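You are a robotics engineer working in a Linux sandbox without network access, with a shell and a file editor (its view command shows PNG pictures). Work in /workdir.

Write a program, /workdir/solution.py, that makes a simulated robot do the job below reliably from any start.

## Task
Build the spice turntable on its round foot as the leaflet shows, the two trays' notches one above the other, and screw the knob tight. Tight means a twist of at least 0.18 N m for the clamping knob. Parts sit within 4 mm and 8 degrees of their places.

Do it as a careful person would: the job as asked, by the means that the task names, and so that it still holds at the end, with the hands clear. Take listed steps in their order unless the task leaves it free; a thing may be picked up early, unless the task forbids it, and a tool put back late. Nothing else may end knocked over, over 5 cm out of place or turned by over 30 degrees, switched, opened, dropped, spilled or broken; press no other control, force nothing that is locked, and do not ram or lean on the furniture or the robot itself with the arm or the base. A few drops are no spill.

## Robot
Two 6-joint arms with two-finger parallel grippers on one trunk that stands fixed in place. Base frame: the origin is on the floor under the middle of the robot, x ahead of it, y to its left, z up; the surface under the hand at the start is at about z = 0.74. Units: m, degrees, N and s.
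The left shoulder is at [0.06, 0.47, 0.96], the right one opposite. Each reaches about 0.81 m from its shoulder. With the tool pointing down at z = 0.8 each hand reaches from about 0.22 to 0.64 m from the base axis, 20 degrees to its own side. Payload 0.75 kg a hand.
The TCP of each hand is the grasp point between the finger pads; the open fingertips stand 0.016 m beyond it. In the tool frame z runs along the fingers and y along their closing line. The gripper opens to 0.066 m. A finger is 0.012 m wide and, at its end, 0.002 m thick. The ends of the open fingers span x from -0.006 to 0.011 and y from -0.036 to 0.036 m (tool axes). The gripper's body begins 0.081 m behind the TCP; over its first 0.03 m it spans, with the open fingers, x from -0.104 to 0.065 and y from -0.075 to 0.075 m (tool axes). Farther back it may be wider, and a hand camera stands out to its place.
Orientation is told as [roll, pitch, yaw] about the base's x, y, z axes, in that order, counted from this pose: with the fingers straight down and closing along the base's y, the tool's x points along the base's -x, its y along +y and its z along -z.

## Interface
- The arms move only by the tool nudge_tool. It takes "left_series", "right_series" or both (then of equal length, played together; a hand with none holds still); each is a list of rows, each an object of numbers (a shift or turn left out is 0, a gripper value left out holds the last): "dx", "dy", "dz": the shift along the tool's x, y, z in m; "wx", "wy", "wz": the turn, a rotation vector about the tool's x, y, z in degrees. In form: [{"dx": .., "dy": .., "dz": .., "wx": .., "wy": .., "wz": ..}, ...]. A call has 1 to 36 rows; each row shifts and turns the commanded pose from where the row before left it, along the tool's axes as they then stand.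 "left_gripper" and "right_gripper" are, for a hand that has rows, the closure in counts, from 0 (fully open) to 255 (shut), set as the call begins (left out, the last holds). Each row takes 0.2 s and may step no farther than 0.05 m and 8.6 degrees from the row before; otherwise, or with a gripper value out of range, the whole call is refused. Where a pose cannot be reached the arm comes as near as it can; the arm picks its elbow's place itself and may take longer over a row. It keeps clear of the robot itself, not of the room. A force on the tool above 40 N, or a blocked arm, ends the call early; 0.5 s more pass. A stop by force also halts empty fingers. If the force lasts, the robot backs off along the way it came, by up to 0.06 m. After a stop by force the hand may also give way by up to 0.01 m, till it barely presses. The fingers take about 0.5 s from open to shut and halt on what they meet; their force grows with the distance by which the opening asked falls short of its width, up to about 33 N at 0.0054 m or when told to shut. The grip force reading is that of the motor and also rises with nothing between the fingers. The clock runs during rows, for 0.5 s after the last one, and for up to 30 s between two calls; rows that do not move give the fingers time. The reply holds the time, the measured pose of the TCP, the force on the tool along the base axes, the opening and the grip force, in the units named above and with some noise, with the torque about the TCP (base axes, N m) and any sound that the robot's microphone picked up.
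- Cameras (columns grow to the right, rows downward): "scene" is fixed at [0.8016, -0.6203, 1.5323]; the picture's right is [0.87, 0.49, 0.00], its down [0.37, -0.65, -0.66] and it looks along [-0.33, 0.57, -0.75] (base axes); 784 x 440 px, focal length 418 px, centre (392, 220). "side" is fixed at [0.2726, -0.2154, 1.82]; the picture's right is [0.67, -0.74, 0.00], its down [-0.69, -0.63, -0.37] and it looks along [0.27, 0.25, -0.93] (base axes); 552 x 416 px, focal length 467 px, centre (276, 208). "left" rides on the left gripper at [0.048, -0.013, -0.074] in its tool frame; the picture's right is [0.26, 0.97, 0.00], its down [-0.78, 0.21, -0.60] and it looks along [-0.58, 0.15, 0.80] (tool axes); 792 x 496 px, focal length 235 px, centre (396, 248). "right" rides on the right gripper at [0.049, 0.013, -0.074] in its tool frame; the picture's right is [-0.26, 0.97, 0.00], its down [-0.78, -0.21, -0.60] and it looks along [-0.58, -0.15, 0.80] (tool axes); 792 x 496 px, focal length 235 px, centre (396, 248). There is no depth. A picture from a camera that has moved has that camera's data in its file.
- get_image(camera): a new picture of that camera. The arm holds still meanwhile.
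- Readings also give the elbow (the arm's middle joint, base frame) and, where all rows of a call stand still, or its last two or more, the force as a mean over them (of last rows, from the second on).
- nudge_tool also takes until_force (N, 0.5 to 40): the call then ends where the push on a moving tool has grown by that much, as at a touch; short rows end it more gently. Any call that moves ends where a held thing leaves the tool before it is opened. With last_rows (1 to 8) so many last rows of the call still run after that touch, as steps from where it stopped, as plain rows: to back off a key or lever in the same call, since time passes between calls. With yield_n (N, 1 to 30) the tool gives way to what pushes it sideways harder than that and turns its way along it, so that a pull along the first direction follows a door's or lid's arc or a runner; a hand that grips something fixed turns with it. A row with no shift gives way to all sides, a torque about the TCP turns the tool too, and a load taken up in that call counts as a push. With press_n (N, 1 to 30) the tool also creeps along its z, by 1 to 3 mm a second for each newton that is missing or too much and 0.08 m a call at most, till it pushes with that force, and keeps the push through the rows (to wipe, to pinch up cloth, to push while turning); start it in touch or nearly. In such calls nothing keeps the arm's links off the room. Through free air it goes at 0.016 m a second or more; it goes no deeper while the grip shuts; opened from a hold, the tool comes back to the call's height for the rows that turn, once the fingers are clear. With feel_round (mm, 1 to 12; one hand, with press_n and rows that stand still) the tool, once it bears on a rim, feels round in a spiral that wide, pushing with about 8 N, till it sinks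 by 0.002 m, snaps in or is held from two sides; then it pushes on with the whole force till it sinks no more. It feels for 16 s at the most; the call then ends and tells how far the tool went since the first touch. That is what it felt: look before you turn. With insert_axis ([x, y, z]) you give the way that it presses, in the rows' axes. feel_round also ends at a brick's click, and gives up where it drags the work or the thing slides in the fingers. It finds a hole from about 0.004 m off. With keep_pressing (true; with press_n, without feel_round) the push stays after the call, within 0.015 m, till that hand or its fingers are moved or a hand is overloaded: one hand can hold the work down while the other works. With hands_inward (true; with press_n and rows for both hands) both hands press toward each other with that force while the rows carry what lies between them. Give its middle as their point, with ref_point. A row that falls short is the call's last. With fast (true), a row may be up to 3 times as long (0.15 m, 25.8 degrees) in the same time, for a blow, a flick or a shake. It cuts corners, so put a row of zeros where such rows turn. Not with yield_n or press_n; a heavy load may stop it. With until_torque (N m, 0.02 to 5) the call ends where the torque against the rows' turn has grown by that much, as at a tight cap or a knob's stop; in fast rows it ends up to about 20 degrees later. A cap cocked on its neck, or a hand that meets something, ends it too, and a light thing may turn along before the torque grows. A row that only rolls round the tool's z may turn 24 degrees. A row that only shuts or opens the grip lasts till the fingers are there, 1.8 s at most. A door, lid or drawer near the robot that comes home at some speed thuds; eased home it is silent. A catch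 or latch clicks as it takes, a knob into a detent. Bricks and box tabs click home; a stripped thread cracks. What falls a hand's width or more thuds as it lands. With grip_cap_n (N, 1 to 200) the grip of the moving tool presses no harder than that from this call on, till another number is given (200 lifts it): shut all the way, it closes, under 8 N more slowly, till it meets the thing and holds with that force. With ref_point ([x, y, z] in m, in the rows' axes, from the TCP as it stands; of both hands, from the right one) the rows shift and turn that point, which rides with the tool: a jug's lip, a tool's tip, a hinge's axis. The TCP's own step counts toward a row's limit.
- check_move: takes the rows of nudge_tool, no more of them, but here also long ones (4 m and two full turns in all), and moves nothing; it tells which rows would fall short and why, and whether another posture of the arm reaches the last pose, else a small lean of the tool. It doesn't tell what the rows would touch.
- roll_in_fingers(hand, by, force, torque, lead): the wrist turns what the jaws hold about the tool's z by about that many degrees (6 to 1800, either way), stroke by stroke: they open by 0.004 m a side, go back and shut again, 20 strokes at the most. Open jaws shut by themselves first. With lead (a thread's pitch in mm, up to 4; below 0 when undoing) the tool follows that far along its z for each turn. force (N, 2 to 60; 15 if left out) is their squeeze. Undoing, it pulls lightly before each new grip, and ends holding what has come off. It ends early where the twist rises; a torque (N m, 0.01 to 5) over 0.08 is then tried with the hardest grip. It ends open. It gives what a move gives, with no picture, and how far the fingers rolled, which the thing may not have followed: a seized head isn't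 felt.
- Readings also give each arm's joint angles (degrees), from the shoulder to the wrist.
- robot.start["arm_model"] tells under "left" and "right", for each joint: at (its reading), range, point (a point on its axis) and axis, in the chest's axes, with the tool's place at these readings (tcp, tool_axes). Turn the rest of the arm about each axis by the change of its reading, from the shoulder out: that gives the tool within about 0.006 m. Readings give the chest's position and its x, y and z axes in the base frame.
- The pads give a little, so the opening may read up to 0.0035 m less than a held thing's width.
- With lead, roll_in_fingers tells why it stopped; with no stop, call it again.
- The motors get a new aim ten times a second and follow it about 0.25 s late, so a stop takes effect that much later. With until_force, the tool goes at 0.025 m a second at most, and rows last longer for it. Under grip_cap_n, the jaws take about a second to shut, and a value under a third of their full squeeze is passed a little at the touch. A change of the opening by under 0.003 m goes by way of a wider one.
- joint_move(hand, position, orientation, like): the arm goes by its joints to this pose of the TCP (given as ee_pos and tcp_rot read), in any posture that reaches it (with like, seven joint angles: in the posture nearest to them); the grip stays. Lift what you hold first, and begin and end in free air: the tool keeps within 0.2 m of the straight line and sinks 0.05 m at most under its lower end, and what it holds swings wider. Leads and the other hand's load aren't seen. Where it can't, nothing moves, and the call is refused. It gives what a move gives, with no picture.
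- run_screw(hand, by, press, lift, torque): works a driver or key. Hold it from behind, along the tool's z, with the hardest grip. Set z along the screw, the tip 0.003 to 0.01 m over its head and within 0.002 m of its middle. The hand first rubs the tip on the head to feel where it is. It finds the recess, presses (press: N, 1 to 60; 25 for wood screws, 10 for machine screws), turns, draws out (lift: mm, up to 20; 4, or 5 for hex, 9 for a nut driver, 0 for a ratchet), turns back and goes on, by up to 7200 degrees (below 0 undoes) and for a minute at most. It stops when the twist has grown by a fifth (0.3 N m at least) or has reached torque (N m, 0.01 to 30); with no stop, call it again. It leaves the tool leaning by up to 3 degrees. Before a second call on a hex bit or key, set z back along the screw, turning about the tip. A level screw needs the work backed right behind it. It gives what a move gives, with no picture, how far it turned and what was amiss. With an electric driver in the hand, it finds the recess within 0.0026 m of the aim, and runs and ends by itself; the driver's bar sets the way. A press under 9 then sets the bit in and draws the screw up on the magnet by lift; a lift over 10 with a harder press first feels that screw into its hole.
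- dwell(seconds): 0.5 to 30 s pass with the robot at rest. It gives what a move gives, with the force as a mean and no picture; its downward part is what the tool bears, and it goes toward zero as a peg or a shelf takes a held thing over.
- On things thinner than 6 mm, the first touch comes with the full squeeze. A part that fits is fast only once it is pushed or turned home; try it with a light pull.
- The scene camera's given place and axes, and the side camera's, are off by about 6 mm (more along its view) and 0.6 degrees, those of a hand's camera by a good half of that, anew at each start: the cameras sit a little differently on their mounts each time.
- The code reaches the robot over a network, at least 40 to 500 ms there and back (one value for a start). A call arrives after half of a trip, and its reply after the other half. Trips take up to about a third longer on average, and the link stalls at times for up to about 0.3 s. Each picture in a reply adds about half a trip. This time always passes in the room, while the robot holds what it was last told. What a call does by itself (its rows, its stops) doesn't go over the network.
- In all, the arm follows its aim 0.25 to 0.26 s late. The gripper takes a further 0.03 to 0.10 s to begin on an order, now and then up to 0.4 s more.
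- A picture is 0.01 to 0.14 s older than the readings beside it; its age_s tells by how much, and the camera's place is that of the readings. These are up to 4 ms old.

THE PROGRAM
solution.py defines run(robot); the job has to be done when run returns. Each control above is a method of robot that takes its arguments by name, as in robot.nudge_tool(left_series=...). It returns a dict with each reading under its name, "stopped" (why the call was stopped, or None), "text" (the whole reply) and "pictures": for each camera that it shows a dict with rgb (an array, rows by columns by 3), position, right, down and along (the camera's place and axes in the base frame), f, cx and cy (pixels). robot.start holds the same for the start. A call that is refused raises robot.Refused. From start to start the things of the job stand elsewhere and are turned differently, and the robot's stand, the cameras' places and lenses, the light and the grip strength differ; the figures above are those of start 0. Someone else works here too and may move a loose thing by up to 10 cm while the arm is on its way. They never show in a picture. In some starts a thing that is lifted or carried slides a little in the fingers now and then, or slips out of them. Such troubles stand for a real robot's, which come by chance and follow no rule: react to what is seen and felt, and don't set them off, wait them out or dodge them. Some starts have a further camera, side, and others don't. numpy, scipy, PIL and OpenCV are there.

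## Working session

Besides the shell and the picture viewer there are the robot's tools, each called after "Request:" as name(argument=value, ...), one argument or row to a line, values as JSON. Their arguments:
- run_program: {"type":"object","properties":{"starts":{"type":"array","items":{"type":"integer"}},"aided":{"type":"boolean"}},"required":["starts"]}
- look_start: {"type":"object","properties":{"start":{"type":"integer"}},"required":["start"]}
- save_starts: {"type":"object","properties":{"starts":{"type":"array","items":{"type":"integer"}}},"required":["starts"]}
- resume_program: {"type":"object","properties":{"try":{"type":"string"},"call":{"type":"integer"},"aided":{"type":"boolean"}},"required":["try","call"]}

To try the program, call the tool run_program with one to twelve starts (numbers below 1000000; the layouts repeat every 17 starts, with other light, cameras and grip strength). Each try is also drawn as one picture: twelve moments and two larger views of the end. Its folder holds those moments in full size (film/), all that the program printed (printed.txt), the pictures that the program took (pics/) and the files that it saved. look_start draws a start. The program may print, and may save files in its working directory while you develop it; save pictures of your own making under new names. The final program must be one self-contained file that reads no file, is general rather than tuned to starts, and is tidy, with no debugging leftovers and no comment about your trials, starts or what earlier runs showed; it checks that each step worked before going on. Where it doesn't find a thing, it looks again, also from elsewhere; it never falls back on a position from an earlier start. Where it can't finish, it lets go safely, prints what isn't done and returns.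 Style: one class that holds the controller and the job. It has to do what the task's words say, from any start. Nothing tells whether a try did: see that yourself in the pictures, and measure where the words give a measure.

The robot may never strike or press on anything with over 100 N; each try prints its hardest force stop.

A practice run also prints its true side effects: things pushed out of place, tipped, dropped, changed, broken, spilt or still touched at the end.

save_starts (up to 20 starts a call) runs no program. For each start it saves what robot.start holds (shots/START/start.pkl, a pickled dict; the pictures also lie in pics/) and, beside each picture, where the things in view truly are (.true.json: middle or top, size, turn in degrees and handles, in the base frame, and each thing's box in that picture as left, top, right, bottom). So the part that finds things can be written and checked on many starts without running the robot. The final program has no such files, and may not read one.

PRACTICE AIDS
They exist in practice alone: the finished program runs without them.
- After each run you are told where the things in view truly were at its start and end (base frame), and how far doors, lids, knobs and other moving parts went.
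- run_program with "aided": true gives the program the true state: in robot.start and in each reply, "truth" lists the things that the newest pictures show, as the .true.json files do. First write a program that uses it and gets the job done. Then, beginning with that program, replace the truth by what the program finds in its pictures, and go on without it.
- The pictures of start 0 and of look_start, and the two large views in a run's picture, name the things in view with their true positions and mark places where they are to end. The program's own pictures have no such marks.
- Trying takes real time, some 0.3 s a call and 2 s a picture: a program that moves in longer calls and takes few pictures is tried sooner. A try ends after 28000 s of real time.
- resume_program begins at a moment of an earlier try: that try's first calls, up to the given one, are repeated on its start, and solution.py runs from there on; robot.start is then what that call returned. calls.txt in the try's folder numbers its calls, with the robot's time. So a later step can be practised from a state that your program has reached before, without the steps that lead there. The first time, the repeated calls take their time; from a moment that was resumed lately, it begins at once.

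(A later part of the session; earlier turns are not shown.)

```bash
cd /workdir && cat src/45_look.py src/50_motion.py src/80_job.py
```

```text
    def find_mount(self, arm, view):
        """Finds how a hand's camera sits from the fingers in its picture."""
        camera, deviations = self.cameras[arm.name], doubt(2.4, 2.6, 0.3, 0.3)
        for need, ahead in product((0.62, 0.55, 0.5), (0, 4, -4, 8, -8, 12, -12, 16, -16)):
            self.fade(camera, 0, deviations)
            self.errors[camera.slot] = shift(ahead * MM * Z)
            self.aim_views([view])
            if self.fit(arm.fingers, [view], need) >= need:
                self.loosen(camera, doubt(0.3, 0.3, 0.2, 0.2))
                self.fit(arm.fingers, [view], need)
                return True
        self.fade(camera, 0, deviations)
        return False

    def follow(self, things, views, node, slacks):
        """Fits things that ride on a node, giving it ever more slack till they match well. Returns the match."""
        start, best, need = (self.errors, self.covariance), None, FAIR_MATCH
        for slack in slacks:
            self.errors, self.covariance = start[0].copy(), start[1].copy()
            self.aim_views(views)
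            self.loosen(node, slack)
            quality = self.fit(things, views, need)
            if best is None or quality >= need:
                best, need = (quality, self.errors, self.covariance), max(GOOD_MATCH, quality + 0.1)
            if quality >= SURE_MATCH:
                break
        quality, self.errors, self.covariance = best
        self.aim_views(views)
        return quality

    def look(self, name):
        """A view, corrected by the things that stand free in it. Counts which of them fail to show."""
        view = self.take_view(name)
        traces = self.trace([thing for thing in self.all_of(*INVENTORY) if thing.known and not thing.parent], [view])
        for trace in traces:
            trace.length = len(trace.local) * trace.gap
            trace.spread = np.sqrt(np.diag(self.covariance)[self.span(trace.thing)][:3].sum())
        for trace in sorted(traces, key=lambda trace: -trace.length / (trace.spread + 2 * MM)):
            thing, plain = trace.thing, trace.length > 170 + 3000 * trace.thing.shape.breadth
            quality = self.follow([thing], [view], thing, np.outer(range(1 + plain), TABLE_PLAY))
            thing.misses = (thing.misses + (quality < 0.3 and trace.length > 100)) * (quality < FAIR_MATCH)
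        return view

    def shows(self, things, views):
        return self.match(self.trace(things, views)) >= FAIR_MATCH

    def follow_load(self, arm, views):
        return self.follow([arm.held], views, arm.pinch, np.outer((1.5, 4, 8), GRIP_PLAY)) >= FAIR_MATCH

    def stack(self):
        """The parts that are in their places on the foot."""
        return [thing for thing in self.built(*PARTS) if thing.parent]

    def find_heading(self, pole, views):
        """Finds anew how the stack is turned on its bearing."""
        home = self.pose(pole.parent) @ POLE_SEAT @ turn(Z, yaw_of(inverse(self.pose(pole.parent)) @ self.pose(pole)))

        def rate(angle, need=np.inf):
            self.assume(pole, pole.parent, home @ turn(Z, angle * DEG), doubt(0.7, 0.5, 1.5, 6))
            return self.fit(self.stack(), views, need) - 0.03 * abs(np.sign(angle))

        rate(max(range(-45, 315 if self.built("tray") else 45, 15), key=rate), FAIR_MATCH)

    def watch(self, afresh=False):
        """Looks with both hands at the stack, at what lies loose on it and at the loads. Returns the views."""
        views = [self.look(arm.name) for arm in self.arms]
        for pole in self.built("pole"):
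            for thing in self.stack():
                if thing is not pole:
                    self.fade(thing, 0.8, SEAT_PLAY * (2.5 if thing.kind == "divider" else 1))
            if self.follow(self.stack(), views, pole, np.outer((1, 3), POLE_PLAY)) < GOOD_MATCH or afresh:
                self.find_heading(pole, views)
        for thing in self.things:
            if thing.known and not thing.built and thing.parent in self.things:
                self.follow([thing], views, thing, [SEAT_PLAY, doubt(2, 8, 5, 5), doubt(2, 30, 5, 10)])
        for arm in self.arms:
            if arm.held:
                self.follow_load(arm, views)
        return views

    def sees(self, arm, thing):
        """Tells whether a thing shows at or near its place, and corrects that place."""
        if not thing.parent:
            views = [self.look(arm.name)]
            return self.follow([thing], views, thing, np.outer((0.3, 1.5), TABLE_PLAY)) >= FAIR_MATCH
        if thing is arm.held and self.follow_load(arm, [self.look(arm.name)]):
            return True
        return self.shows(self.stack() if thing.built else [thing], self.watch())

    def forget(self, thing):
        self.assume(thing, None, self.pose(thing), np.zeros(6))
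        thing.known, thing.misses = False, 3
    # ------------------------------------------------------------ reaching and keeping clear

    def links_at(self, arm, joints):
        """The true poses of the arm's links at joint readings, with the tool's as the last."""
        links = self.pose(arm.base) @ chain(joint_steps(joints) @ self.errors[[link.slot for link in arm.links]])
        links[..., 5, :, :] = links[..., 5, :, :] @ FLANGE @ self.errors[arm.hand.slot]
        return links

    def tool_at(self, arm, joints):
        return self.links_at(arm, joints)[..., 5, :, :]

    def solve(self, arm, poses):
        """The joint readings at which the tool is truly at the poses."""
        back = inverse(arm.shoulder)
        joints = wanted = joints_for(back @ poses)
        for _ in range(3):
            joints = joints + wrap(wanted - joints_for(back @ self.tool_at(arm, joints)))
        return joints

    def arm_balls(self, arm, postures, opening, load=None):
        """For each posture, balls that cover the arm and the points of its load."""
        links = self.links_at(arm, postures)
        own = hand_balls(arm.side, round(opening / MM))
        if load is not None:
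            own = np.r_[own, np.c_[load, np.zeros(len(load))]]
        centres = np.concatenate([carry(links[:, 5], own[:, :3]),
                                  carry(links[:, 2], np.linspace(0, FOREARM, 9)[:, None] * X)], 1)
        radii = np.broadcast_to(np.r_[own[:, 3], [0.04] * 9], centres.shape[:2])
        return np.dstack([centres, radii])

    def gaps(self, balls, ignore=(), most=0.03):
        """How far each ball is from the walls, the table and the things on it, counted up to a limit."""
        x, y, z, radii = np.ascontiguousarray(balls.reshape(-1, 4).T)
        result = np.minimum(np.min([z - TABLE] + [arm.wall - arm.side * y for arm in self.arms], 0) - radii, most)
        for thing in self.things:
            if thing.known and thing not in ignore:
                pose = self.pose(thing)
                corners, reach = carry(pose, thing.shape.points), radii + most + 5 * MM
                low, high = corners.min(0), corners.max(0)
                near = np.flatnonzero((z - reach < max(high[2], pose[2, 3] + thing.shape.height)) & (x + reach > low[0])
                                      & (x - reach < high[0]) & (y + reach > low[1]) & (y - reach < high[1]))
                if len(near):
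                    points = carry(inverse(pose), np.c_[x[near], y[near], z[near]])
                    result[near] = np.minimum(result[near], distance(thing.shape, points) - radii[near])
        return result.reshape(balls.shape[:-1])

    def other(self, arm):
        return self.arms[arm is self.arms[0]]

    def in_hand(self, arm):
        return inverse(self.pose(arm.hand)) @ self.pose(arm.held)

    def clearance(self, arm, postures):
        """For each posture, how near the arm and its load come to anything else."""
        load = carry(self.in_hand(arm), arm.held.shape.points) if arm.held else None
        balls, other = self.arm_balls(arm, postures, arm.width, load), self.other(arm)
        result = self.gaps(balls, [arm.held]).min(1)
        theirs = self.arm_balls(other, other.joints[None], other.width)[0]
        fingers = np.c_[carry(self.pose(other.hand), np.outer([0, -0.045], Z)), other.width / 2 + np.array([0.015, 0.035])]
        for ball in np.r_[theirs[theirs[:, 3] > 0], fingers]:
            result = np.minimum(result, (norm(balls[..., :3] - ball[:3], axis=2) - balls[..., 3] - ball[3]).min(1))
        return result

    def route(self, arm, goal, margin=0.025):
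        """A way through postures to the goal that keeps a margin, except next to its two ends."""
        ends = np.array([arm.joints, goal])
        tools, rooms = self.tool_at(arm, ends), self.clearance(arm, ends)
        stations = [self.tool_at(arm, ends.mean(0)), *tools]
        vias = [shift(up * Z + back * unit((arm.shoulder - tool)[:3, 3] * (1, 1, 0))) @ tool @ shift(-out * Z)
                for tool, up, (back, out) in product(stations, (0, 0.04, 0.09, 0.15, 0.22, 0.3),
                                                     ((0, 0), (0.07, 0), (0.16, 0), (0.28, 0), (0, 0.06)))]
        vias = self.solve(arm, np.array(vias))
        vias = np.concatenate([vias] + [vias[::5] + np.eye(6)[0] * waist * DEG for waist in (-15, 15)])
        postures = np.r_[ends, vias[np.isfinite(strain(vias))]]
        lengths = norm((postures[:, None] - postures) * (0.5, 0.5, 0.35, 0.15, 0.2, 0.08), axis=2) + 0.03
        checked = set()
        while True:
            _, previous = dijkstra(lengths, indices=1, return_predecessors=True)
            if previous[0] < 0:
                return None
            way = [0]
            while way[-1] != 1:
                way.append(previous[way[-1]])
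            for leg in set(zip(way, way[1:])) - checked:
                path = np.linspace(*postures[list(leg)], int(lengths[leg] / 0.015))
                away = norm(self.tool_at(arm, path)[:, None, :3, 3] - tools[:, :3, 3], axis=2)
                tight = self.clearance(arm, path) < np.minimum((rooms - 3 * MM + 0.2 * away).min(1), margin)
                checked.add(leg)
                if tight.any():
                    lengths[leg] = lengths[leg[::-1]] = np.inf
                    for end in (0, -1):
                        if tight[end]:
                            lengths[leg[end]] = lengths[:, leg[end]] = np.inf
                    break
            else:
                return postures[way]

    # ------------------------------------------------------------ moving

    def send(self, arm, way, **more):
        """One call that leads the command along poses, a row for each step."""
        twists = np.round(to_twist(inverse(way[:-1]) @ way[1:]) / (1, 1, 1, DEG, DEG, DEG), 8)
        rows = [dict(zip(("dx", "dy", "dz", "wx", "wy", "wz"), twist.tolist())) for twist in twists]
        reply = self.robot.nudge_tool(**{arm.name + "_series": rows}, **more)
        arm.command, stop = way[-1], reply["stopped"]
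        for each in self.arms:
            self.read_arm(each, reply)
            each.leaning = any(each.name in line and "leant on" in line for line in reply["text"].splitlines())
            if stop and (each is arm or f"({each.name} hand)" in stop):
                self.start_afresh(each)
        if stop:
            raise RuntimeError(f"the {arm.name} arm was {stop}")
        if "out of reach" in reply["text"]:
            self.stay(arm)
            raise RuntimeError(f"the {arm.name} arm has fallen short")

    @staticmethod
    def start_afresh(arm):
        """Notes that the robot's command has become the measured pose."""
        arm.trend, arm.bias, arm.command = np.zeros(6), np.zeros(6), tool_pose(arm.joints)

    def stay(self, arm, flip=False):
        """Makes the measured pose the command, with the wrist as it is or flipped over."""
        position, orientation, angles = (arm.reply[arm.name + key] for key in ("_ee_pos", "_tcp_rot", "_joint angles"))
        if flip:
            angles = [*angles[:4], wrap(angles[4] + 180, 360), -angles[5], wrap(angles[6] + 180, 360)]
        reply = self.robot.joint_move(hand=arm.name, position=position, orientation=orientation, like=angles)
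        self.start_afresh(arm)
        self.read_arm(arm, reply)

    def rise(self, arm):
        self.glide(arm, shift(max(1.05 - self.pose(arm.hand)[2, 3], 0) * Z) @ self.pose(arm.hand))

    def play(self, arm, poses):
        """Leads the command through poses. An arm that comes to lean on something goes back the way it came."""
        for first in range(0, len(poses), 36):
            way, free = np.r_[[arm.command], poses[first:first + 36]], not arm.leaning
            self.send(arm, way)
            if arm.leaning and free:
                arm.wall = max(arm.wall - 0.03, 0.57)
                self.send(arm, way[::-1])
                raise RuntimeError(f"the {arm.name} arm has met something")
        if arm.held and arm.width < arm.least_width:
            raise RuntimeError(f"the {arm.held.kind} has slipped out")

    def drive(self, arm, path, free=True):
        """Runs through postures, a row each, with the command leading by the joints' lag.

        In free air, what is left of the error teaches the bias.
        """
        trends, arm.push = [], np.zeros(3)
        for last, joints in zip([arm.joints, *path], path):
            arm.trend = np.clip(arm.trend + (joints - last) / (0.06 * DEG), -1, 1)
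            trends.append(arm.trend)
        poses = np.r_[[arm.command], self.command_for(arm, np.array(path), np.array(trends))]
        cuts = (effort_of(poses) / 1.3).astype(int)
        self.play(arm, np.concatenate([between(a, b, n + 2)[1:] for a, b, n in zip(poses, poses[1:], cuts)]))
        if free:
            wanted, reached = tool_pose(np.array([path[-1], arm.joints]))
            error = np.r_[(wanted - reached)[:3, 3], to_twist(wanted @ inverse(reached))[3:]]
            most, scatter = doubt(15, 15, 2, 2), doubt(1, 1, 0.3, 0.3)
            arm.bias = arm.bias + 0.8 * np.clip(error, -most, most) - 0.4 * np.clip(error, -scatter, scatter)

    @staticmethod
    def command_for(arm, joints, trend):
        pose = tool_pose(joints + lag(joints, trend))
        pose[..., :3, :3] = turn(arm.bias[3:])[:3, :3] @ pose[..., :3, :3]
        return shift(arm.bias[:3]) @ pose

    def relax(self, arm):
        """Takes all lead out of the command, so that the arm neither pushes nor creeps."""
        arm.trend = np.zeros(6)
        self.drive(arm, [arm.joints], free=False)

    def roll(self, arm, angle):
        count = int(abs(angle) / (22 * DEG)) + 1
        self.play(arm, arm.command @ turn(Z, np.linspace(0, angle, count + 1)[1:]))

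    @staticmethod
    def check_reach(arm, postures):
        low, high = np.minimum(JOINT_LOW - 5 * DEG, arm.joints - DEG), np.maximum(JOINT_HIGH + 5 * DEG, arm.joints + DEG)
        if np.any((postures < low) | (postures > high)):
            raise RuntimeError(f"the {arm.name} arm does not reach")

    def travel(self, arm, goal):
        """Goes to a posture by a clear way, easing in and out."""
        self.check_reach(arm, goal)
        if arm.reply[arm.name + "_joint angles"][5] < 0:
            with suppress(RuntimeError):
                self.rise(arm)
            self.stay(arm, flip=arm.reply[arm.name + "_joint angles"][5] < 0)
        way = self.route(arm, goal)
        way = self.route(arm, goal, 0.012) if way is None else way
        if way is None:
            raise RuntimeError(f"the {arm.name} arm has no clear way")
        path = np.concatenate([np.linspace(a, b, 30) for a, b in zip(way, way[1:])])
        effort = np.r_[0, np.cumsum(effort_of(tool_pose(path)))]
        count = int(effort[-1]) + 4
        pace = np.minimum(np.minimum(np.arange(count) + 0.7, count - 0.5 - np.arange(count)), 3)
        marks = np.cumsum(pace) / pace.sum() * effort[-1]
        self.drive(arm, np.stack([np.interp(marks, effort, joint) for joint in path.T], 1))

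    def glide(self, arm, pose, step=0.012, free=True):
        """Goes straight to a pose, by about so long a step a row."""
        twist = to_twist(inverse(self.pose(arm.hand)) @ pose)
        count = int(max(norm(twist[:3]) / step, norm(twist[3:]) / (4 * DEG))) + 2
        path = self.solve(arm, between(self.pose(arm.hand), pose, count))
        path = path[1:] + arm.joints - path[0]
        self.check_reach(arm, path)
        self.drive(arm, path, free)

    def settle(self, arm, pose, point=np.zeros(3), within=0.7 * MM, tries=6):
        """Corrects the tool till a point that rides on it is where the pose puts it."""
        bias, last, stalled = arm.bias, np.ones(3), 0
        for attempt in range(tries + 1):
            miss = (carry(self.pose(arm.hand), point) - carry(pose, point)) * (1, 1, 0.5)
            if norm(miss) < within and norm(to_twist(inverse(pose) @ self.pose(arm.hand))[3:]) < 1.2 * DEG:
                return True
            held_back = norm(np.maximum(miss, (-np.inf, -np.inf, 0)))
            stalled, last = (stalled + held_back) * (held_back > max(2.2 * MM, 3 * norm(miss - last))), miss
            if stalled > 6 * MM:
                arm.bias = bias
                raise RuntimeError(f"the {arm.name} hand has met something")
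            if attempt < tries:
                self.glide(arm, pose)
        return False

    def grip(self, arm, opening):
        counts = int(np.clip(round(255 * (1 - opening / OPEN)), 0, 255))
        self.send(arm, np.array([arm.command] * 2), **{arm.name + "_gripper": counts})

    # ------------------------------------------------------------ the job

    def located(self, kind):
        """The parts of a kind whose places are known. What has gone from its place is first looked for."""
        gone = [thing for thing in self.all_of(*PARTS)
                if thing.misses >= 3 and thing not in self.stack() + [arm.held for arm in self.arms]]
        for thing in gone:
            self.forget(thing)
        if gone or self.missing(kind, "foot"):
            self.search()
        if self.missing("foot") or self.missing(kind) and not self.loose(kind):
            raise RuntimeError(f"a {self.missing(kind, 'foot')[0].kind} is not found")
        return [thing for thing in self.all_of(kind) if thing.known]

    def loose(self, kind):
        """The parts of a kind that may be built in next: one that has been dropped goes first."""
        things = [thing for thing in self.all_of(kind) if thing.known and not thing.built]
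        return [thing for thing in things if thing.dropped] or things

    def calibrate(self):
        """Raises the hands over everything on the table, and finds how their cameras sit."""
        for arm in self.arms:
            self.rise(arm)
        for arm in self.arms:
            for x, y in ((0.34, 0.4), (0.3, 0.3), (0.45, 0.35), (0.28, 0.45)):
                self.travel(arm, self.overhead(arm, x, y))
                if self.find_mount(arm, self.take_view(arm.name)):
                    break
            else:
                raise RuntimeError(f"the {arm.name} camera does not show its fingers")

    def recover(self):
        """Gets both hands free of the work after a trouble, keeping what they still hold."""
        for arm in sorted(self.arms, key=lambda arm: not arm.held):
            if arm.held and arm.width < arm.least_width:
                self.forget(arm.held)
                arm.held.dropped, arm.held = True, None
            self.relax(arm)
        for arm in sorted(self.arms, key=lambda arm: bool(arm.held)):
            if not arm.held:
                if self.clearance(arm, arm.joints[None])[0] < 0.02:
                    self.back_off(arm)
            elif arm.held.kind == "foot":
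                self.release_foot(arm)
            else:
                arm.held.misses += 1
                if not self.lift(arm) or arm.held.misses >= 3:
                    self.empty(arm)

    def empty(self, arm):
        """Sets the load down by touch, since it may hang lower than it seems."""
        thing, plan = arm.held, self.plan_aside(arm.held)
        if plan:
            tool = self.tool_for(arm, plan.goal)
        else:
            spots = product(np.arange(0.03, 0.3, 0.015), (0.3, 0.36), np.arange(0.2, 0.5, 0.05))
            tools = np.array([self.over(arm, (x, y * arm.side, TABLE + z)) for z, x, y in spots])
            postures = self.solve(arm, tools)
            tool = tools[np.argmax(np.isfinite(strain(postures)) & (self.clearance(arm, postures) > 0.008))]
        way = shift(np.outer(np.arange(0, 0.02 + thing.shape.radius, 0.008)[::-1], Z)) @ tool
        way = way[np.isfinite(strain(self.solve(arm, way))).argmax():]
        self.travel(arm, self.solve(arm, way[0]))
        self.glide(arm, way[0])
        for tool in way[1:]:
            self.glide(arm, tool, free=False)
            if (self.pose(arm.hand) - tool)[2, 3] > 6 * MM:
                break
        self.relax(arm)
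        self.let_go(arm, None, self.pose(thing), GRIP_PLAY)
        self.forget(thing)

    def free_hands(self, keep=None):
        for arm in self.arms:
            if arm.held and arm.held.kind != keep:
                self.empty(arm)

    def persist(self, action):
        """Does an action, and again after a trouble. Tells whether it worked."""
        for attempt in range(9):
            try:
                if attempt:
                    self.recover()
                action()
                return True
            except (RuntimeError, ValueError, IndexError, self.robot.Refused) as trouble:
                self.note_trouble(trouble)
        return False

    def note_trouble(self, trouble):
        print("Trouble:", trouble)

    def withdraw(self):
        """Sets down what is still held, and takes both hands away."""
        self.free_hands()
        for arm in self.arms:
            self.travel(arm, self.overhead(arm))

    def run(self):
        work = [("calibration", self.calibrate), ("foot", self.bring_foot)]
        work += [(step.name, partial(self.install, step)) for step in STEPS]
        work.insert(-1, ("turning the notch to a hand", partial(self.turn_to_suit, self.plan_brace, 2)))
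        work += [("tightening the knob", self.tighten), ("straightening the pole", self.straighten)]
        while work and self.persist(work[0][1]):
            self.note_done(work.pop(0)[0])
        if work:
            print("Not done:", ", ".join(name for name, _ in work))
            self.persist(self.recover)
        if not self.persist(self.withdraw):
            print("Not done: taking the hands away")

    def note_done(self, name):
        pass


def run(robot):
    TurntableBuilder(robot).run()
```

```bash
cd /workdir && cat src/60_handling.py
```

```text
    # ------------------------------------------------------------ planning a transfer

    def room(self, arm, poses, opening, thing):
        """How near the empty hand, at each of the poses, comes to anything but the thing."""
        postures = self.solve(arm, poses.reshape(-1, 4, 4))
        return self.gaps(self.arm_balls(arm, postures, opening), [thing], 0.015).min(1).reshape(poses.shape[:-2])

    def ways_to_take(self, arm, thing, opening, most_lean=np.pi, spare=False):
        """The grasps by which an arm can take a thing, or the one it has, and their costs. New ones are preferred."""
        if arm.held is thing:
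            return inverse(self.in_hand(arm))[None], np.zeros(1)
        grasps, costs = grasps_of(thing.kind, arm.side, spare)
        for tried in thing.tried:
            costs = costs + 0.6 * np.exp(-4 * norm((grasps - tried)[:, :3, :3], axis=(1, 2)) ** 2)
        approach = self.pose(thing) @ grasps @ shift(np.outer([0, -0.015, -0.04], Z))[:, None]
        costs = costs + strain(self.solve(arm, approach)).mean(0)
        usable = np.isfinite(costs) & (np.abs(grasps[:, 2, 2]) > np.cos(most_lean))
        if arm.held or self.other(arm).held is thing or not usable.any():
            return None
        costs[usable] += self.crowding(self.room(arm, approach[:, usable], opening, thing).min(0))
        usable &= np.isfinite(costs)
        return (grasps[usable], costs[usable]) if usable.any() else None

    def plan_transfer(self, thing, goals, goal_costs=0.0, entry=0.0, drop=0.0, limit=np.inf, arms=None):
        """The easiest arm, grasp and goal for setting a thing down from an entry height, or None.

        The thing may be let go above its goal by up to the drop, where it slides the rest of the way.
        """
        best, opening = None, min(PARTS[thing.kind].width * MM + 0.009, OPEN)
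        heights = np.unique(np.r_[np.arange(0, drop + MM, 0.01), np.linspace(drop, entry + 0.015, 3)])
        letting_go = heights <= drop + MM
        for arm in sorted(arms or self.arms, key=lambda arm: -arm.side * self.pose(thing)[1, 3]):
            ways = self.ways_to_take(arm, thing, opening)
            if ways is None:
                continue
            grasps, costs = ways
            totals, tools = costs[:, None] + goal_costs + np.zeros(len(goals)), goals @ grasps[:, None]
            if thing.kind == "foot":
                totals += self.sliding_costs(arm, thing, goals, grasps)
            ends = inverse(arm.shoulder) @ shift(np.outer(heights[[0, -1]], Z))[:, None, None] @ tools
            hopes = totals + strain(joints_for(ends)).mean(0)
            order = np.argsort(hopes, axis=None)[:1600]
            for first in range(0, len(order), 40):
                grasp, goal = np.unravel_index(order[first:first + 40], totals.shape)
                if hopes[grasp[0], goal[0]] + 0.3 >= limit:
                    break
                way = shift(np.outer(heights, Z))[:, None] @ tools[grasp, goal]
                rooms = np.minimum.accumulate(self.room(arm, way, opening, thing)[::-1])[::-1]
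                leaving = way[letting_go] @ shift(np.outer([-0.015, -0.035], Z))[:, None, None]
                rooms = np.minimum(rooms[letting_go], self.room(arm, leaving, opening, thing).min(0))
                cost = (totals[grasp, goal] + strain(self.solve(arm, way)).max(0)
                        + self.crowding(rooms) + heights[letting_go, None] / 0.025)
                level, k = np.unravel_index(cost.argmin(), cost.shape)
                if cost[level, k] < limit:
                    limit = cost[level, k]
                    best = Record(cost=limit, arm=arm, thing=thing, grasp=grasps[grasp[k]],
                                  goal=goals[goal[k]], drop=heights[level])
        return best

    def sliding_costs(self, arm, thing, goals, grasps):
        """What sliding a thing adds for each grasp and goal. It is best pushed by the flat of a finger."""
        tools = np.array([between(self.pose(thing), goal, 10) for goal in goals]) @ grasps[:, None, None]
        postures = joints_for(inverse(arm.shoulder) @ tools)
        flat = tools[:, :, -1, :3, 1] @ unit((goals[0] - self.pose(thing))[:3, 3])
        return 4 * (1 - flat ** 2) + strain(postures).max(2) + (2 * np.abs(np.diff(postures, axis=2)).max((2, 3))) ** 2

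    @staticmethod
    def crowding(rooms):
        return np.where(rooms > 1.2 * MM, 1.5 * np.exp(-np.abs(rooms) / (4 * MM)), np.inf)

    # ------------------------------------------------------------ taking up and setting down

    def best_opening(self, arm, tool, width):
        """The opening that leaves the fingers most room round a thing of some width."""
        openings = np.minimum(width + np.array([0.022, 0.016, 0.012, 0.009, 0.006]), OPEN)
        postures = self.solve(arm, tool @ shift(np.outer([0, -0.015], Z)))
        rooms = [self.gaps(self.arm_balls(arm, postures, opening)).min() for opening in openings]
        return openings[np.argmax(np.minimum(rooms, 6 * MM) + 0.03 * openings)]

    def close_on(self, plan, spare=False):
        """Goes to a thing by sight and shuts the fingers on it."""
        arm, thing = plan.arm, plan.thing
        width = (SPARE_GRIPS if spare else PARTS)[thing.kind].width * MM
        widest = width * (np.sqrt(2) if thing.kind == "pole" else 1)
        opening = self.best_opening(arm, self.pose(thing) @ plan.grasp, widest)
        if self.other(arm).held is not thing:
            self.make_way(self.other(arm), self.pose(thing)[:3, 3])
        self.grip(arm, max(opening, 0.045))
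        self.travel(arm, self.posture_near(arm, self.pose(thing) @ plan.grasp @ shift(-0.04 * Z)))
        for back in (0.03, 0):
            if not self.sees(arm, thing):
                thing.misses += 3
                raise RuntimeError(f"the {thing.kind} is not where it was")
            if not back and opening < 0.045:
                self.grip(arm, opening)
            self.settle(arm, self.pose(thing) @ plan.grasp @ shift(-0.03 * Z), PINCH, 1.5 * MM, 3)
        self.settle(arm, self.pose(thing) @ plan.grasp, PINCH, 0.9 * MM, 4)
        if spare:
            self.glide(arm, shift(-3 * MM * Z) @ self.pose(thing) @ plan.grasp, free=False)
        self.grip(arm, 0)
        if not width - 4 * MM < arm.width < widest + 1.6 * MM:
            self.grip(arm, opening)
            raise RuntimeError(f"the fingers missed the {thing.kind}")

    def take_hold(self, plan, spare=False):
        arm, thing = plan.arm, plan.thing
        thing.tried.append(plan.grasp)
        self.close_on(plan, spare)
        arm.held, arm.least_width = thing, 0.7 * arm.width - 0.6 * MM
        # The square pole may have turned its flats to the fingers as they shut.
        skew = wrap(np.arctan2(*plan.grasp[1::-1, 1]), np.pi / 2) * (thing.kind == "pole" and arm.width < 0.0173)
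        self.fade(arm.pinch, 0, GRIP_PLAY)
        self.assume(thing, arm.pinch, self.pose(thing) @ turn(Z, skew), doubt(0.3, 0.1, 0.1, 0.1))

    def pick(self, plan, spare=False):
        if plan.arm.held is not plan.thing:
            self.take_hold(plan, spare)
            if not self.lift(plan.arm):
                raise RuntimeError(f"the {plan.thing.kind} is not seen in the hand")

    def lift(self, arm):
        """Raises the load clear of what it stands on or is threaded on. Tells whether it then shows in the hand."""
        bottom, height = carry(self.pose(arm.hand), self.lowest_point(arm)), 0.03
        for thing in self.built("foot", "bearing", "pole"):
            top = carry(self.pose(thing), thing.shape.height * Z)
            if norm((top - bottom)[:2]) < 0.025:
                height = max(height, top[2] + 0.012 - bottom[2])
        inward = unit((arm.shoulder - self.pose(arm.hand))[:3, 3] * (1, 1, 0))
        tools = shift(height * Z + np.outer([0, 0.008, 0.02], inward)) @ self.pose(arm.hand)
        self.glide(arm, tools[np.argmin(np.minimum(strain(self.solve(arm, tools)), 9) + [0, 0.4, 0.8])], 0.008)
        return self.sees(arm, arm.held)

    def make_way(self, arm, spot):
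        """Takes an idle hand to where it watches the stack, or farther off if the work is at a spot near there."""
        postures = [self.overhead(arm)]
        for foot, (x, y, z) in product(self.built("foot"), ((0.08, 0.24, 0.31), (0, 0.23, 0.29), (0.09, 0.21, 0.22), (0, 0.23, 0.22))):
            place = self.pose(foot)[:3, 3] + (x, y * arm.side, z)
            if (place - spot)[1] * arm.side > 0.19:
                heading = turn(Z, np.arctan2(-y * arm.side, -x))
                postures.append(self.solve(arm, shift(place) @ heading @ turn(Y, -30 * DEG) @ POINTING_DOWN))
        postures = np.array(postures[::-1])
        usable = np.isfinite(strain(postures)) & (self.clearance(arm, postures) > 0.027)
        posture = postures[usable.argmax() if usable.any() else -1]
        if np.abs(posture - arm.joints).max() > 4 * DEG:
            self.travel(arm, posture)
        self.open_wide(arm)

    def open_wide(self, arm):
        if not arm.held and arm.width < 0.06:
            self.grip(arm, OPEN)

    def posture_near(self, arm, tool):
        """A posture a little above and behind a pose, as far off as the arm reaches well."""
        inward = unit((arm.shoulder - tool)[:3, 3] * (1, 1, 0))
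        poses = np.array([shift(up * Z + back * inward) @ tool for up, back in ((0.03, 0.01), (0.02, 0.025), (0.01, 0.01), (0, 0))])
        postures = self.solve(arm, poses)
        return postures[np.argmin(strain(postures) + 0.5 * np.arange(4) + 4 * self.crowding(self.clearance(arm, postures) / 2))]

    def tool_for(self, arm, pose):
        """Where the tool has to be for its load to be at a pose."""
        return pose @ inverse(self.in_hand(arm))

    def line_up(self, arm, anchor, place, within):
        """Brings the load to a place given in the anchor's axes, by sight."""
        for attempt in range(4):
            # Without a tray, little shows how the stack is turned.
            views = self.watch(afresh=attempt == 0 and not self.built("tray"))
            if not self.shows([arm.held], views) or not self.shows(self.built(*PARTS), views):
                raise RuntimeError(f"the {arm.held.kind} is not seen over the stack")
            tool, point = self.tool_for(arm, self.pose(anchor) @ place), self.lowest_point(arm)
            near = norm(carry(tool - self.pose(arm.hand), point)) < 6 * MM
            if self.settle(arm, tool, point, within if near else 2 * within) and near:
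                return

    def let_go(self, arm, anchor, pose, deviations):
        self.assume(arm.held, anchor, pose, deviations)
        arm.held = None
        self.back_off(arm)

    def back_off(self, arm):
        self.grip(arm, self.best_opening(arm, self.pose(arm.hand), arm.width + MM))
        way = self.pose(arm.hand) @ shift(np.outer([-0.035, -0.027, -0.02, -0.012, 0], Z))
        self.glide(arm, way[np.isfinite(strain(self.solve(arm, way))).argmax()])

    def plan_aside(self, thing):
        """The easiest way to stand a part upright on a bare spot of the table within easy reach, or None."""
        spots = np.array(list(product((0.28, 0.31, 0.34), np.outer((-1, 1), np.arange(0.23, 0.5, 0.03)).flat, [TABLE])))
        rooms = np.min([distance(other.shape, carry(inverse(self.pose(other)), spots + 0.01 * Z))
                        for other in self.things if other.known and other is not thing], 0) - thing.shape.breadth
        costs = 3 * self.crowding(rooms / 6) + np.abs(np.abs(spots[:, 1]) - 0.25 - thing.shape.height) * 3
        best = np.concatenate([np.argsort(costs + 99 * (spots[:, 1] * side < 0))[:3] for side in (1, -1)])
        goals = np.concatenate(shift(spots[best])[:, None] @ turn(Z, np.arange(12) * 30 * DEG))
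        if PARTS[thing.kind].flips:
            goals = np.r_[goals, goals @ alike(thing.kind)[-1]]
        return self.plan_transfer(thing, goals, np.resize(np.repeat(costs[best], 12), len(goals)))

    def put_aside(self, plan):
        arm, thing = plan.arm, plan.thing
        self.pick(plan)
        self.travel(arm, self.posture_near(arm, self.tool_for(arm, shift(0.015 * Z) @ plan.goal)))
        self.sees(arm, thing)
        self.settle(arm, self.tool_for(arm, shift(0.008 * Z) @ plan.goal), self.lowest_point(arm), 2 * MM, 3)
        self.guide(arm, (plan.goal, -3 * Z, 5))
        self.relax(arm)
        pose = shift((self.pose(thing) - plan.goal)[:3, 3] * (1, 1, 0)) @ plan.goal
        self.let_go(arm, None, pose, TABLE_PLAY)
        thing.misses += 3 * (not self.sees(arm, thing))

    def plan_clearing(self, thing):
        """The easiest way to put a part's nearest neighbour aside, or None."""
        others = [other for other in self.all_of(*SMALL[1:]) if other.known and not other.built and other is not thing]
        gaps = [norm((self.pose(other) - self.pose(thing))[:2, 3]) for other in others]
        return self.plan_aside(others[np.argmin(gaps)]) if min(gaps, default=1) < 0.12 else None

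    def plan_hand_over(self, thing):
        return cheapest(self.plan_meeting(arm, thing) for arm in self.arms if thing.kind in SPARE_GRIPS)

    def plan_meeting(self, giver, thing):
        """The easiest two grasps and meeting place for passing a fallen part to the other hand, or None."""
        taker, widths = self.other(giver), [grips[thing.kind].width for grips in (SPARE_GRIPS, PARTS)]
        ways = [self.ways_to_take(giver, thing, (widths[0] + 9) * MM, spare=True), grasps_of(thing.kind, taker.side, False)]
        if ways[0] is None:
            return None
        places = shift(self.random.uniform((0.35, -0.12, 0.88), (0.55, 0.12, 1.1), (2500, 3)))
        places = places @ turn(Rotation.random(len(places), self.random).as_rotvec())
        sides = []
        for arm, width, (grasps, costs), count in zip((giver, taker), widths, ways, (16, 48)):
            best = np.argsort(costs + self.random.uniform(0, 0.7, len(costs)))[:count]
            strains = strain(joints_for(inverse(arm.shoulder) @ places @ grasps[best, None]))
            balls = hand_balls(arm.side, width + 16)
            sides.append(Record(arm=arm, opening=(width + 16) * MM, grasps=grasps[best], costs=costs[best, None] + 2 * strains,
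                                centres=carry(grasps[best], balls[:, :3]), radii=balls[:, 3] * 1.5))
        give, take = sides
        apart = [[np.min(norm(mine[:, None] - theirs, axis=2) - give.radii[:, None] - take.radii)
                  for theirs in take.centres] for mine in give.centres]
        costs = give.costs[:, None] + take.costs + self.crowding(np.array(apart) - 7 * MM)[..., None] + 3 * places[:, 2, 3]
        for *grasps, place in zip(*np.unravel_index(np.argsort(costs, axis=None)[:3000:5], costs.shape)):
            give.grasp, take.grasp = give.grasps[grasps[0]], take.grasps[grasps[1]]
            tools = [places[place] @ side.grasp @ shift(np.outer([0, -0.05], Z)) for side in sides]
            if all(self.room(side.arm, tool, side.opening, thing).min() > 0.014
                   and strain(self.solve(side.arm, tool)).max() < 1.2 for side, tool in zip(sides, tools)):
                give.thing = take.thing = thing
                return Record(cost=costs[(*grasps, place)], give=give, take=take, place=places[place])
        return None

    def hand_over(self, plan):
        """Takes up a fallen part and passes it to the other hand the right way up."""
        giver = plan.give.arm
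        self.pick(plan.give, spare=True)
        self.travel(plan.take.arm, self.overhead(plan.take.arm))
        self.travel(giver, self.solve(giver, self.tool_for(giver, plan.place)))
        self.relax(giver)
        self.take_hold(plan.take)
        giver.held = None
        self.back_off(giver)
        self.make_way(giver, plan.place[:3, 3])
        self.sees(plan.take.arm, plan.take.thing)

    def plan_nudge(self, thing):
        """The easiest stroke of shut fingers that pushes a part into the open, or draws a tray by its rim, or None."""
        pose, plans = self.pose(thing), []
        points = carry(pose, thing.shape.points)
        middle = np.minimum(points.mean(0), points.min(0) + (1, 1, 0.007))
        for arm, heading, lean in product(self.arms, range(0, 360, 20), (0, 20, 40, 60)):
            way, ahead = carry(turn(Z, heading * DEG), X), (middle - arm.shoulder[:3, 3]) * (1, 1, 0)
            steps = np.outer(np.linspace(0, 0.08, 9), way)
            if thing.kind == "tray":
                start = carry(pose, 0.075 * way @ pose[:3, :3] * (1, 1, 0) + 0.012 * Z)
            else:
                start = middle + (np.min((points - middle) @ way) - 0.018) * way
            tools = shift(steps) @ self.over(arm, start) @ turn(Y, -lean * DEG) @ shift(-PINCH - 4 * MM * Z)
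            raised = shift(3 * MM * Z) @ tools
            cost = strain(self.solve(arm, tools)).max() + self.random.uniform(0, 1)
            if (np.isfinite(cost) and norm(ahead + 0.05 * way) < max(0.55, norm(ahead) - 0.02)
                    and self.room(arm, tools, 0, None).min() < 0 and not any(each.held for each in self.arms)):
                swept = np.concatenate(points + steps[1:7, None] + 3 * MM * Z)
                cost += self.crowding(min(self.room(arm, raised, 0, thing).min(), self.room(arm, raised[0], 0, None)))
                cost += 60 * np.mean(self.gaps(np.pad(swept, ((0, 0), (0, 1))), [thing]) < 0)
                cost -= 2 * way @ unit((0.36, 0.25 * arm.side, middle[2]) - middle)
                plans.append(Record(cost=cost, arm=arm, thing=thing, ends=inverse(pose) @ tools[[0, -1]]))
        return cheapest(plans)

    def nudge(self, plan):
        arm, thing = plan.arm, plan.thing
        self.make_way(self.other(arm), self.pose(thing)[:3, 3])
        self.travel(arm, self.posture_near(arm, shift(0.04 * Z) @ self.pose(thing) @ plan.ends[0]))
        if self.sees(arm, thing):
            start, end = self.pose(thing) @ plan.ends
            stroke = (end - start)[:3, 3] * (1, 1, 0)
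            self.grip(arm, 0)
            self.settle(arm, shift(0.025 * Z) @ start, PINCH, 1.5 * MM, 3)
            self.glide(arm, start, free=False)
            self.glide(arm, shift(stroke) @ start, 5 * MM, free=False)
            self.glide(arm, shift(0.04 * Z - 0.1 * stroke) @ self.pose(arm.hand))
        self.forget(thing)

    def drag(self, arm, goal):
        """Slides the load over the table, the command leading by as much as it takes to move it."""
        start, lead = self.pose(arm.held), np.zeros(3)
        way = (goal - start)[:3, 3]
        for pose in [*between(start, goal, int(norm(way) / 0.015) + 2)[1:], goal]:
            self.guide(arm, (shift(lead) @ pose, 5 * unit(way) + 3 * Z, 4))
            lead += 0.4 * np.clip((pose - self.pose(arm.held))[:3, 3], -0.02, 0.02) * (1, 1, 0)
        self.relax(arm)

    def lowest_point(self, arm):
        """The middle of the load's lower end, in the tool's axes."""
        return carry(self.in_hand(arm), arm.held.shape.height * Z * (tilt_of(self.pose(arm.held)) > np.pi / 2))

    def guide(self, arm, *stages):
        """Leads the load through stages in touch with the work. Each is a pose, a push and a number of rows."""
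        tools, pushes = [self.pose(arm.hand)], [arm.push]
        for pose, push, rows in stages:
            tools.extend(between(tools[-1], self.tool_for(arm, pose), rows + 1)[1:])
            pushes.extend(np.linspace(pushes[-1], push, rows + 1)[1:])
        path = self.solve(arm, np.array(tools))
        path += arm.joints - path[0]
        self.check_reach(arm, path)
        self.drive(arm, (path + give(path, self.lowest_point(arm), np.array(pushes)))[1:], free=False)
        arm.push = pushes[-1]
```

```bash
cd /workdir && sed -n 95,227p src/20_shapes.py; cat dev/mock.py | head -120
```

```text
    def line(a, b, heights):
        return [(np.interp(z, [a[1], b[1]], [a[0], b[0]]), z) for z in heights]

    def ring(points, outer):
        return [(x, side * finger_y(z, outer), z) for x, z in points]

    bulge, heel = (-90, -60, -35, -10, 10, 28, 45), arc(-19.56, -52.4, 6.6, (167, 190, 215, 240, 270))
    back, front, neck = (-1.4, 15.8), (8.4, 15.8), (19.3, -38.8)
    peak, rear, knee = (2.15, -1.8), (-17.6, -55.7), (10.4, -43.3)
    edge = [back, *line(heel[0], back, (-3.5, -20, -30, -42)), *heel, *arc(18.8, -49.9, 9.1, bulge),
            (23.9, -43.7), neck, *line(neck, front, (-30, -20, -3.5)), front]
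    window = [peak, peak, *line(rear, peak, (-20, -30, -42)), *[rear] * 5, *arc(18.1, -54, 1.7, bulge),
              knee, knee, *line(knee, peak, (-30, -20)), peak, peak]
    root = [(-19.2, -80), (19.2, -80), (19.2, -59), (-19.2, -59)]
    hole = lathe([(1.1, 0), (0, 0)], 12)[..., [0, 2, 1]]
    return make_shape([loft([ring(edge, 0), ring(edge, 1), ring(window, 1), ring(window, 0), ring(edge, 0)]),
                       loft([ring(root, 0), ring(root, 1)], caps=True)],
                      [hole + (x, side * finger_y(-62.1, 0), -62.1) for x in (-12.1, 0, 12.1)])


def draw_tray():
    walls = [(15, 105, 0, 2.6, 0, 26), (-2.6, 0, -105, -15, 0, 26)]
    guides = [guide for (a, b), (c, d) in product(((24, 36), (86.4, 98.4)), ((2.9, 6.9), (-6.9, -2.9)))
              for guide in ((c, d, a, b, 4, 14.4), (-b, -a, c, d, 4, 14.4))]
    dish = three_quarters([(12, 0), (105, 0), (105, 26), (102.5, 26), (102.5, 4), (12, 4)])
    return make_shape([dish, sleeve([(17, 0), (17, 24)])] + [box(*block) for block in walls + guides],
                      rings=[(-17, 17, 0, 24), (0, 105, 0, 4), (102.5, 105, 0, 26)], boxes=walls + guides, notch=True)


def draw_board(side):
    blocks = [(-150, 150, -165, 165, 0, 12)]
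    blocks += [(side * x + a, side * x + b, c - 115, d - 115, 12, 24) for x, (a, b), (c, d)
               in product((-60, -115), ((3.3, 11), (-11, -3.3)), ((20.2, 35.8), (-35.8, -20.2)))]
    pegs = [(-35, 50, 6.5, 25), (119, 125, 6.5, 25), (28, -125, 6.5, 25)] if side > 0 else \
        [(35, 50, 6.5, 25), (-15, -120, 6.5, 25), (-120, 130, 19.5, 47)]
    return make_shape([box(*block) for block in blocks] + [lathe([(0, 12), (r, 12), (r, z), (0, z)], 16) + (x, y, 0)
                                                           for x, y, r, z in pegs],
                      boxes=blocks + [(x - r, x + r, y - r, y + r, 12, z) for x, y, r, z in pegs])


def draw_support():
    fin = loft([[(16.1, y, 1.5), (29, y, 16), (29, y, 25.5), (16.1, y, 25.5)] for y in (-4.9, 4.9)], caps=True)
    fins = [carry(turn(Z, k * np.pi / 2), fin) for k in range(4)]
    return make_shape([sleeve([(16.1, 0), (24.1, 16), (24.1, 26)])] + fins, rings=[(-24, 24, 12, 26), (-19, 19, 0, 12)],
                      boxes=[(-29, 29, -5, 5, 12, 25.5), (-5, 5, -29, 29, 12, 25.5)])


def draw_pole():
    return make_shape([lathe([(0, 0), (10, 0), (10, 35), (17, 35), (17, 39), (0, 39)], 32),
                       loft([square(8, 39, 8), square(8, 211, 8), square(5.5, 214.5, 8)], caps=True),
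                       lathe([(0, 214.5), (4.8, 214.5), (4.8, 230), (0, 230)], 24)],
                      rings=[(-10, 10, 0, 35), (-17, 17, 35, 39), (-5, 5, 210, 230)], boxes=[(-8, 8, -8, 8, 39, 213)])


def draw_knob():
    return make_shape([lathe([(0, 0), (10.8, 0), (10.8, 7.8), (20.6, 7.8), (20.6, 21.6), (17.1, 21.6), (17.1, 24), (0, 24)])],
                      rings=[(-20.8, 20.8, 7.8, 24), (-11, 11, 0, 8)])


def draw_foot():
    profile = [(0, 0), (69.6, 0), (69.6, 11.3), (29, 16.2), (29, 46), (22.4, 46), (22.4, 40.2), (10.2, 40.2), (10.2, 15), (0, 15)]
    return make_shape([lathe(profile, 64)], rings=[(-70, 70, 0, 13), (-50, 50, 0, 16), (-29, 29, 0, 46)])


def draw_bearing():
    return make_shape([lathe([(21.4, 0), (21.4, 16), (10.95, 16), (10.95, 0), (21.4, 0)])],
                      [lathe([(19.05, z), (13.4, z)]) for z in (0, 16)], rings=[(-22, 22, 0, 16)])


def draw_spacer(radius, height):
    return make_shape([sleeve([(radius, 0), (radius, height)])], rings=[(-radius, radius, 0, height)])


def draw_divider():
    rings = [[(sx * (40 - cut), sy * (2.5 - cut), z) for sx, sy in ((-1, -1), (1, -1), (1, 1), (-1, 1))]
             for cut, z in ((0, 0), (0, 37), (1, 38))]
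    return make_shape([loft(rings, caps=True)], boxes=[(-40, 40, -2.3, 2.3, 0, 38)])


def draw_leaflet():
    sheet = carry(shift(5.6 * Z) @ turn(Y, -60 * DEG), box(0, 297, -210, 210, -2, 0))
    return make_shape([sheet, box(40, 44, -2, 2, 0, 4)],
                      boxes=[(z / 1.73, 155, -210, 210, z, z + 22) for z in range(0, 260, 22)])


def draw_stand():
    size = (-300, 170, -600, 600, -93, 0)
    return make_shape([box(*size)], boxes=[size])


DRAWINGS = {
    "foot": draw_foot, "bearing": draw_bearing, "pole": draw_pole, "support": draw_support,
    "tray": draw_tray, "knob": draw_knob, "divider": draw_divider,
    "tube": lambda: draw_spacer(14.5, 60), "collar": lambda: draw_spacer(16, 16),
    "left board": lambda: draw_board(1), "right board": lambda: draw_board(-1),
    "leaflet": draw_leaflet, "stand": draw_stand,
    "near finger": lambda: draw_finger(-1), "far finger": lambda: draw_finger(1),
}


@lru_cache(None)
def shape_of(kind):
    return DRAWINGS[kind]()


def box_distance(points, limits):
    out = np.abs(points - limits.mean(1)) - (limits[:, 1] - limits[:, 0]) / 2
    return norm(np.maximum(out, 0), axis=1) + np.minimum(out.max(1), 0)


def distance(shape, points):
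    """How far points lie outside a shape. A notch cuts all rings but the first."""
    section = np.c_[np.hypot(points[:, 0], points[:, 1]), points[:, 2]]
    gaps = [box_distance(section, ring) for ring in shape.rings]
    if shape.notch:
        gaps[1:] = [np.maximum(gap, np.minimum(points[:, 0], -points[:, 1])) for gap in gaps[1:]]
    return np.min(gaps + [box_distance(points, block) for block in shape.boxes], 0)


@lru_cache(None)
def hand_balls(side, opening_mm):
    """Balls (x, y, z, radius) in the tool's axes that cover the fingers, the gripper and its cameras."""
    balls = []
    for z, sign, outer in product((15.8, 12, 8, 3, -2, -8, -15, -22, -30, -39, -50, -62), (-1, 1), (0, 1)):
        back, front = np.interp(z, [-51, 15.8], [-26, -1.4]), np.interp(z, [-50, -39, 15.8], [28, 19.3, 8.4])
        balls += [(x, sign * (opening_mm / 2 + finger_y(z, outer)), z, 0) for x in np.linspace(back, front, 3 + outer)]
    balls += [(x, y, -97, 17) for x, y in product((-16, 14), np.linspace(-60, 60, 7))]
    balls += [(x, y, z, 16) for (x, z), y in product(((-95, -111), (-77, -120), (-55, -128)), (-10, 10))]
    balls += [(51, -13 * side, -79, 17), (36, -13 * side, -92, 16), (0, 0, -130, 38), (0, 0, -165, 36)]
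    return np.array(balls) * MM


from kit import *
from f1 import truths
from tools_truth import truth
import traceback
class Mock(TurntableBuilder):
    n=0; target=0.041
    def setj(s,a,q):
        a.joints=np.array(q)
        for l,st in zip(a.links,joint_steps(a.joints)): l.step=st
    def read_arm(s,a,r): super().read_arm(a,r)
    def drive(s,a,path,free=True): s.n+=1; a.push=np.zeros(3); s.setj(a,path[-1])
    def guide(s,a,*st): super().guide(a,*[(p,0*Z,n) for p,_,n in st])
    def roll(s,a,g):
        s.n+=1; s.setj(a,a.joints+np.eye(6)[5]*g); a.twist=.4*(a.width<.045)
        k=s.built('knob')[0]; k.step[2,3]=KNOB_HOME
    def grip(s,a,o): s.n+=1; a.width=max(o,s.target) if not getattr(s,'bracing',0) or a is not s.bracing else o
    def close_on(s,p,spare=False):
        s.target=(SPARE_GRIPS if spare else PARTS)[p.thing.kind].width*MM-.0003; g=p.grasp
        print(f"{p.thing.kind[:3]}{p.arm.name[0].upper()}{getattr(p,'cost',-1):.1f}/{round(float(np.arctan2(-g[2,0],abs(g[2,2]))/DEG))}",end=' '); super().close_on(p,spare)
    def watch(s,afresh=False): s.n+=2
    def sees(s,a,t): s.n+=1; return True
    def shows(s,t,v): return True
    def hand_over(s,t): print('HAND:',end=''); return super().hand_over(t)
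    def nudge(s,p): print('NUDGE:',end=''); return super().nudge(p)
    def search(s): raise RuntimeError('search')
    def calibrate(s):
        for a in s.arms: s.setj(a,s.overhead(a))
    def spin(s,p,a): print(f'SPIN{a/DEG:.0f}:',end=''); super().spin(p,a)
    def put_aside(s,t): print('ASIDE:',end=''); return super().put_aside(t)
    def plan_site(s,f):
        p=super().plan_site(f); print(p and (round(float(p.goal[1,3]),2),[t.kind for t in p.clear],round(float(np.arccos(abs((s.pose(f)@p.grasp)[:3,1]@unit((p.goal-s.pose(f))[:3,3])))/DEG)),round(float(wrap(yaw_of(p.goal)-yaw_of(s.pose(f)))/DEG))),end=' '); return p
    def route(s,a,g,margin=.025):
        w=super().route(a,g,margin)
        if w is None: print('\n  noway',margin,np.round(a.joints/DEG),np.round(g/DEG),np.round(s.clearance(a,np.linspace(a.joints,g,12))*1e3),s.pose(s.other(a).hand)[:3,3])
        return w
    def tighten(s): p=s.plan_brace(np.inf); print('brace',p and (p.arm.name,round(p.cost,1)),end=' '); s.bracing=p and p.arm; super().tighten(); s.bracing=None
    def note_trouble(s,e):
        print('\n  TROUBLE',e,[f.name for f in traceback.extract_tb(e.__traceback__)][1:]); s.tr=getattr(s,'tr',0)+1
        if s.tr>0: raise KeyError
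    def note_done(s,n):
        if time.time()-s.t>15: print(f'({time.time()-s.t:.0f}s)',end=' ')
        s.t=time.time(); sys.stdout.flush()
def make(s):
    r=start_of(s); r.Refused=ValueError; b=Mock(r); b.t=time.time()
    T=truths(Replay(f'032_start{s}/')) if os.path.exists(f'/workdir/runs/032_start{s}') else truth(s)
    for t in T:
        k=kind_of(t); P=true_pose(t)
        if t['tilt']: P=shift(t['centre'])@turn(Z,t['yaw']*DEG)@turn(X,t['tilt']*DEG)@shift(-shape_of(k).middle)
        b.assume(b.missing(k)[0],None,P,np.zeros(6))
    b.assume(b.missing('leaflet')[0],None,shift(b.pose(b.all_of('right board')[0])[:3,3]+(.18,.284,0)),np.zeros(6))
    return b
if __name__=='__main__':
  for s in map(int,sys.argv[1:]):
    print('==',s,end=' '); t=time.time(); b=make(s)
    try: b.run()
    except KeyError: pass
    print('| calls',b.n,round(time.time()-t),'s')
```

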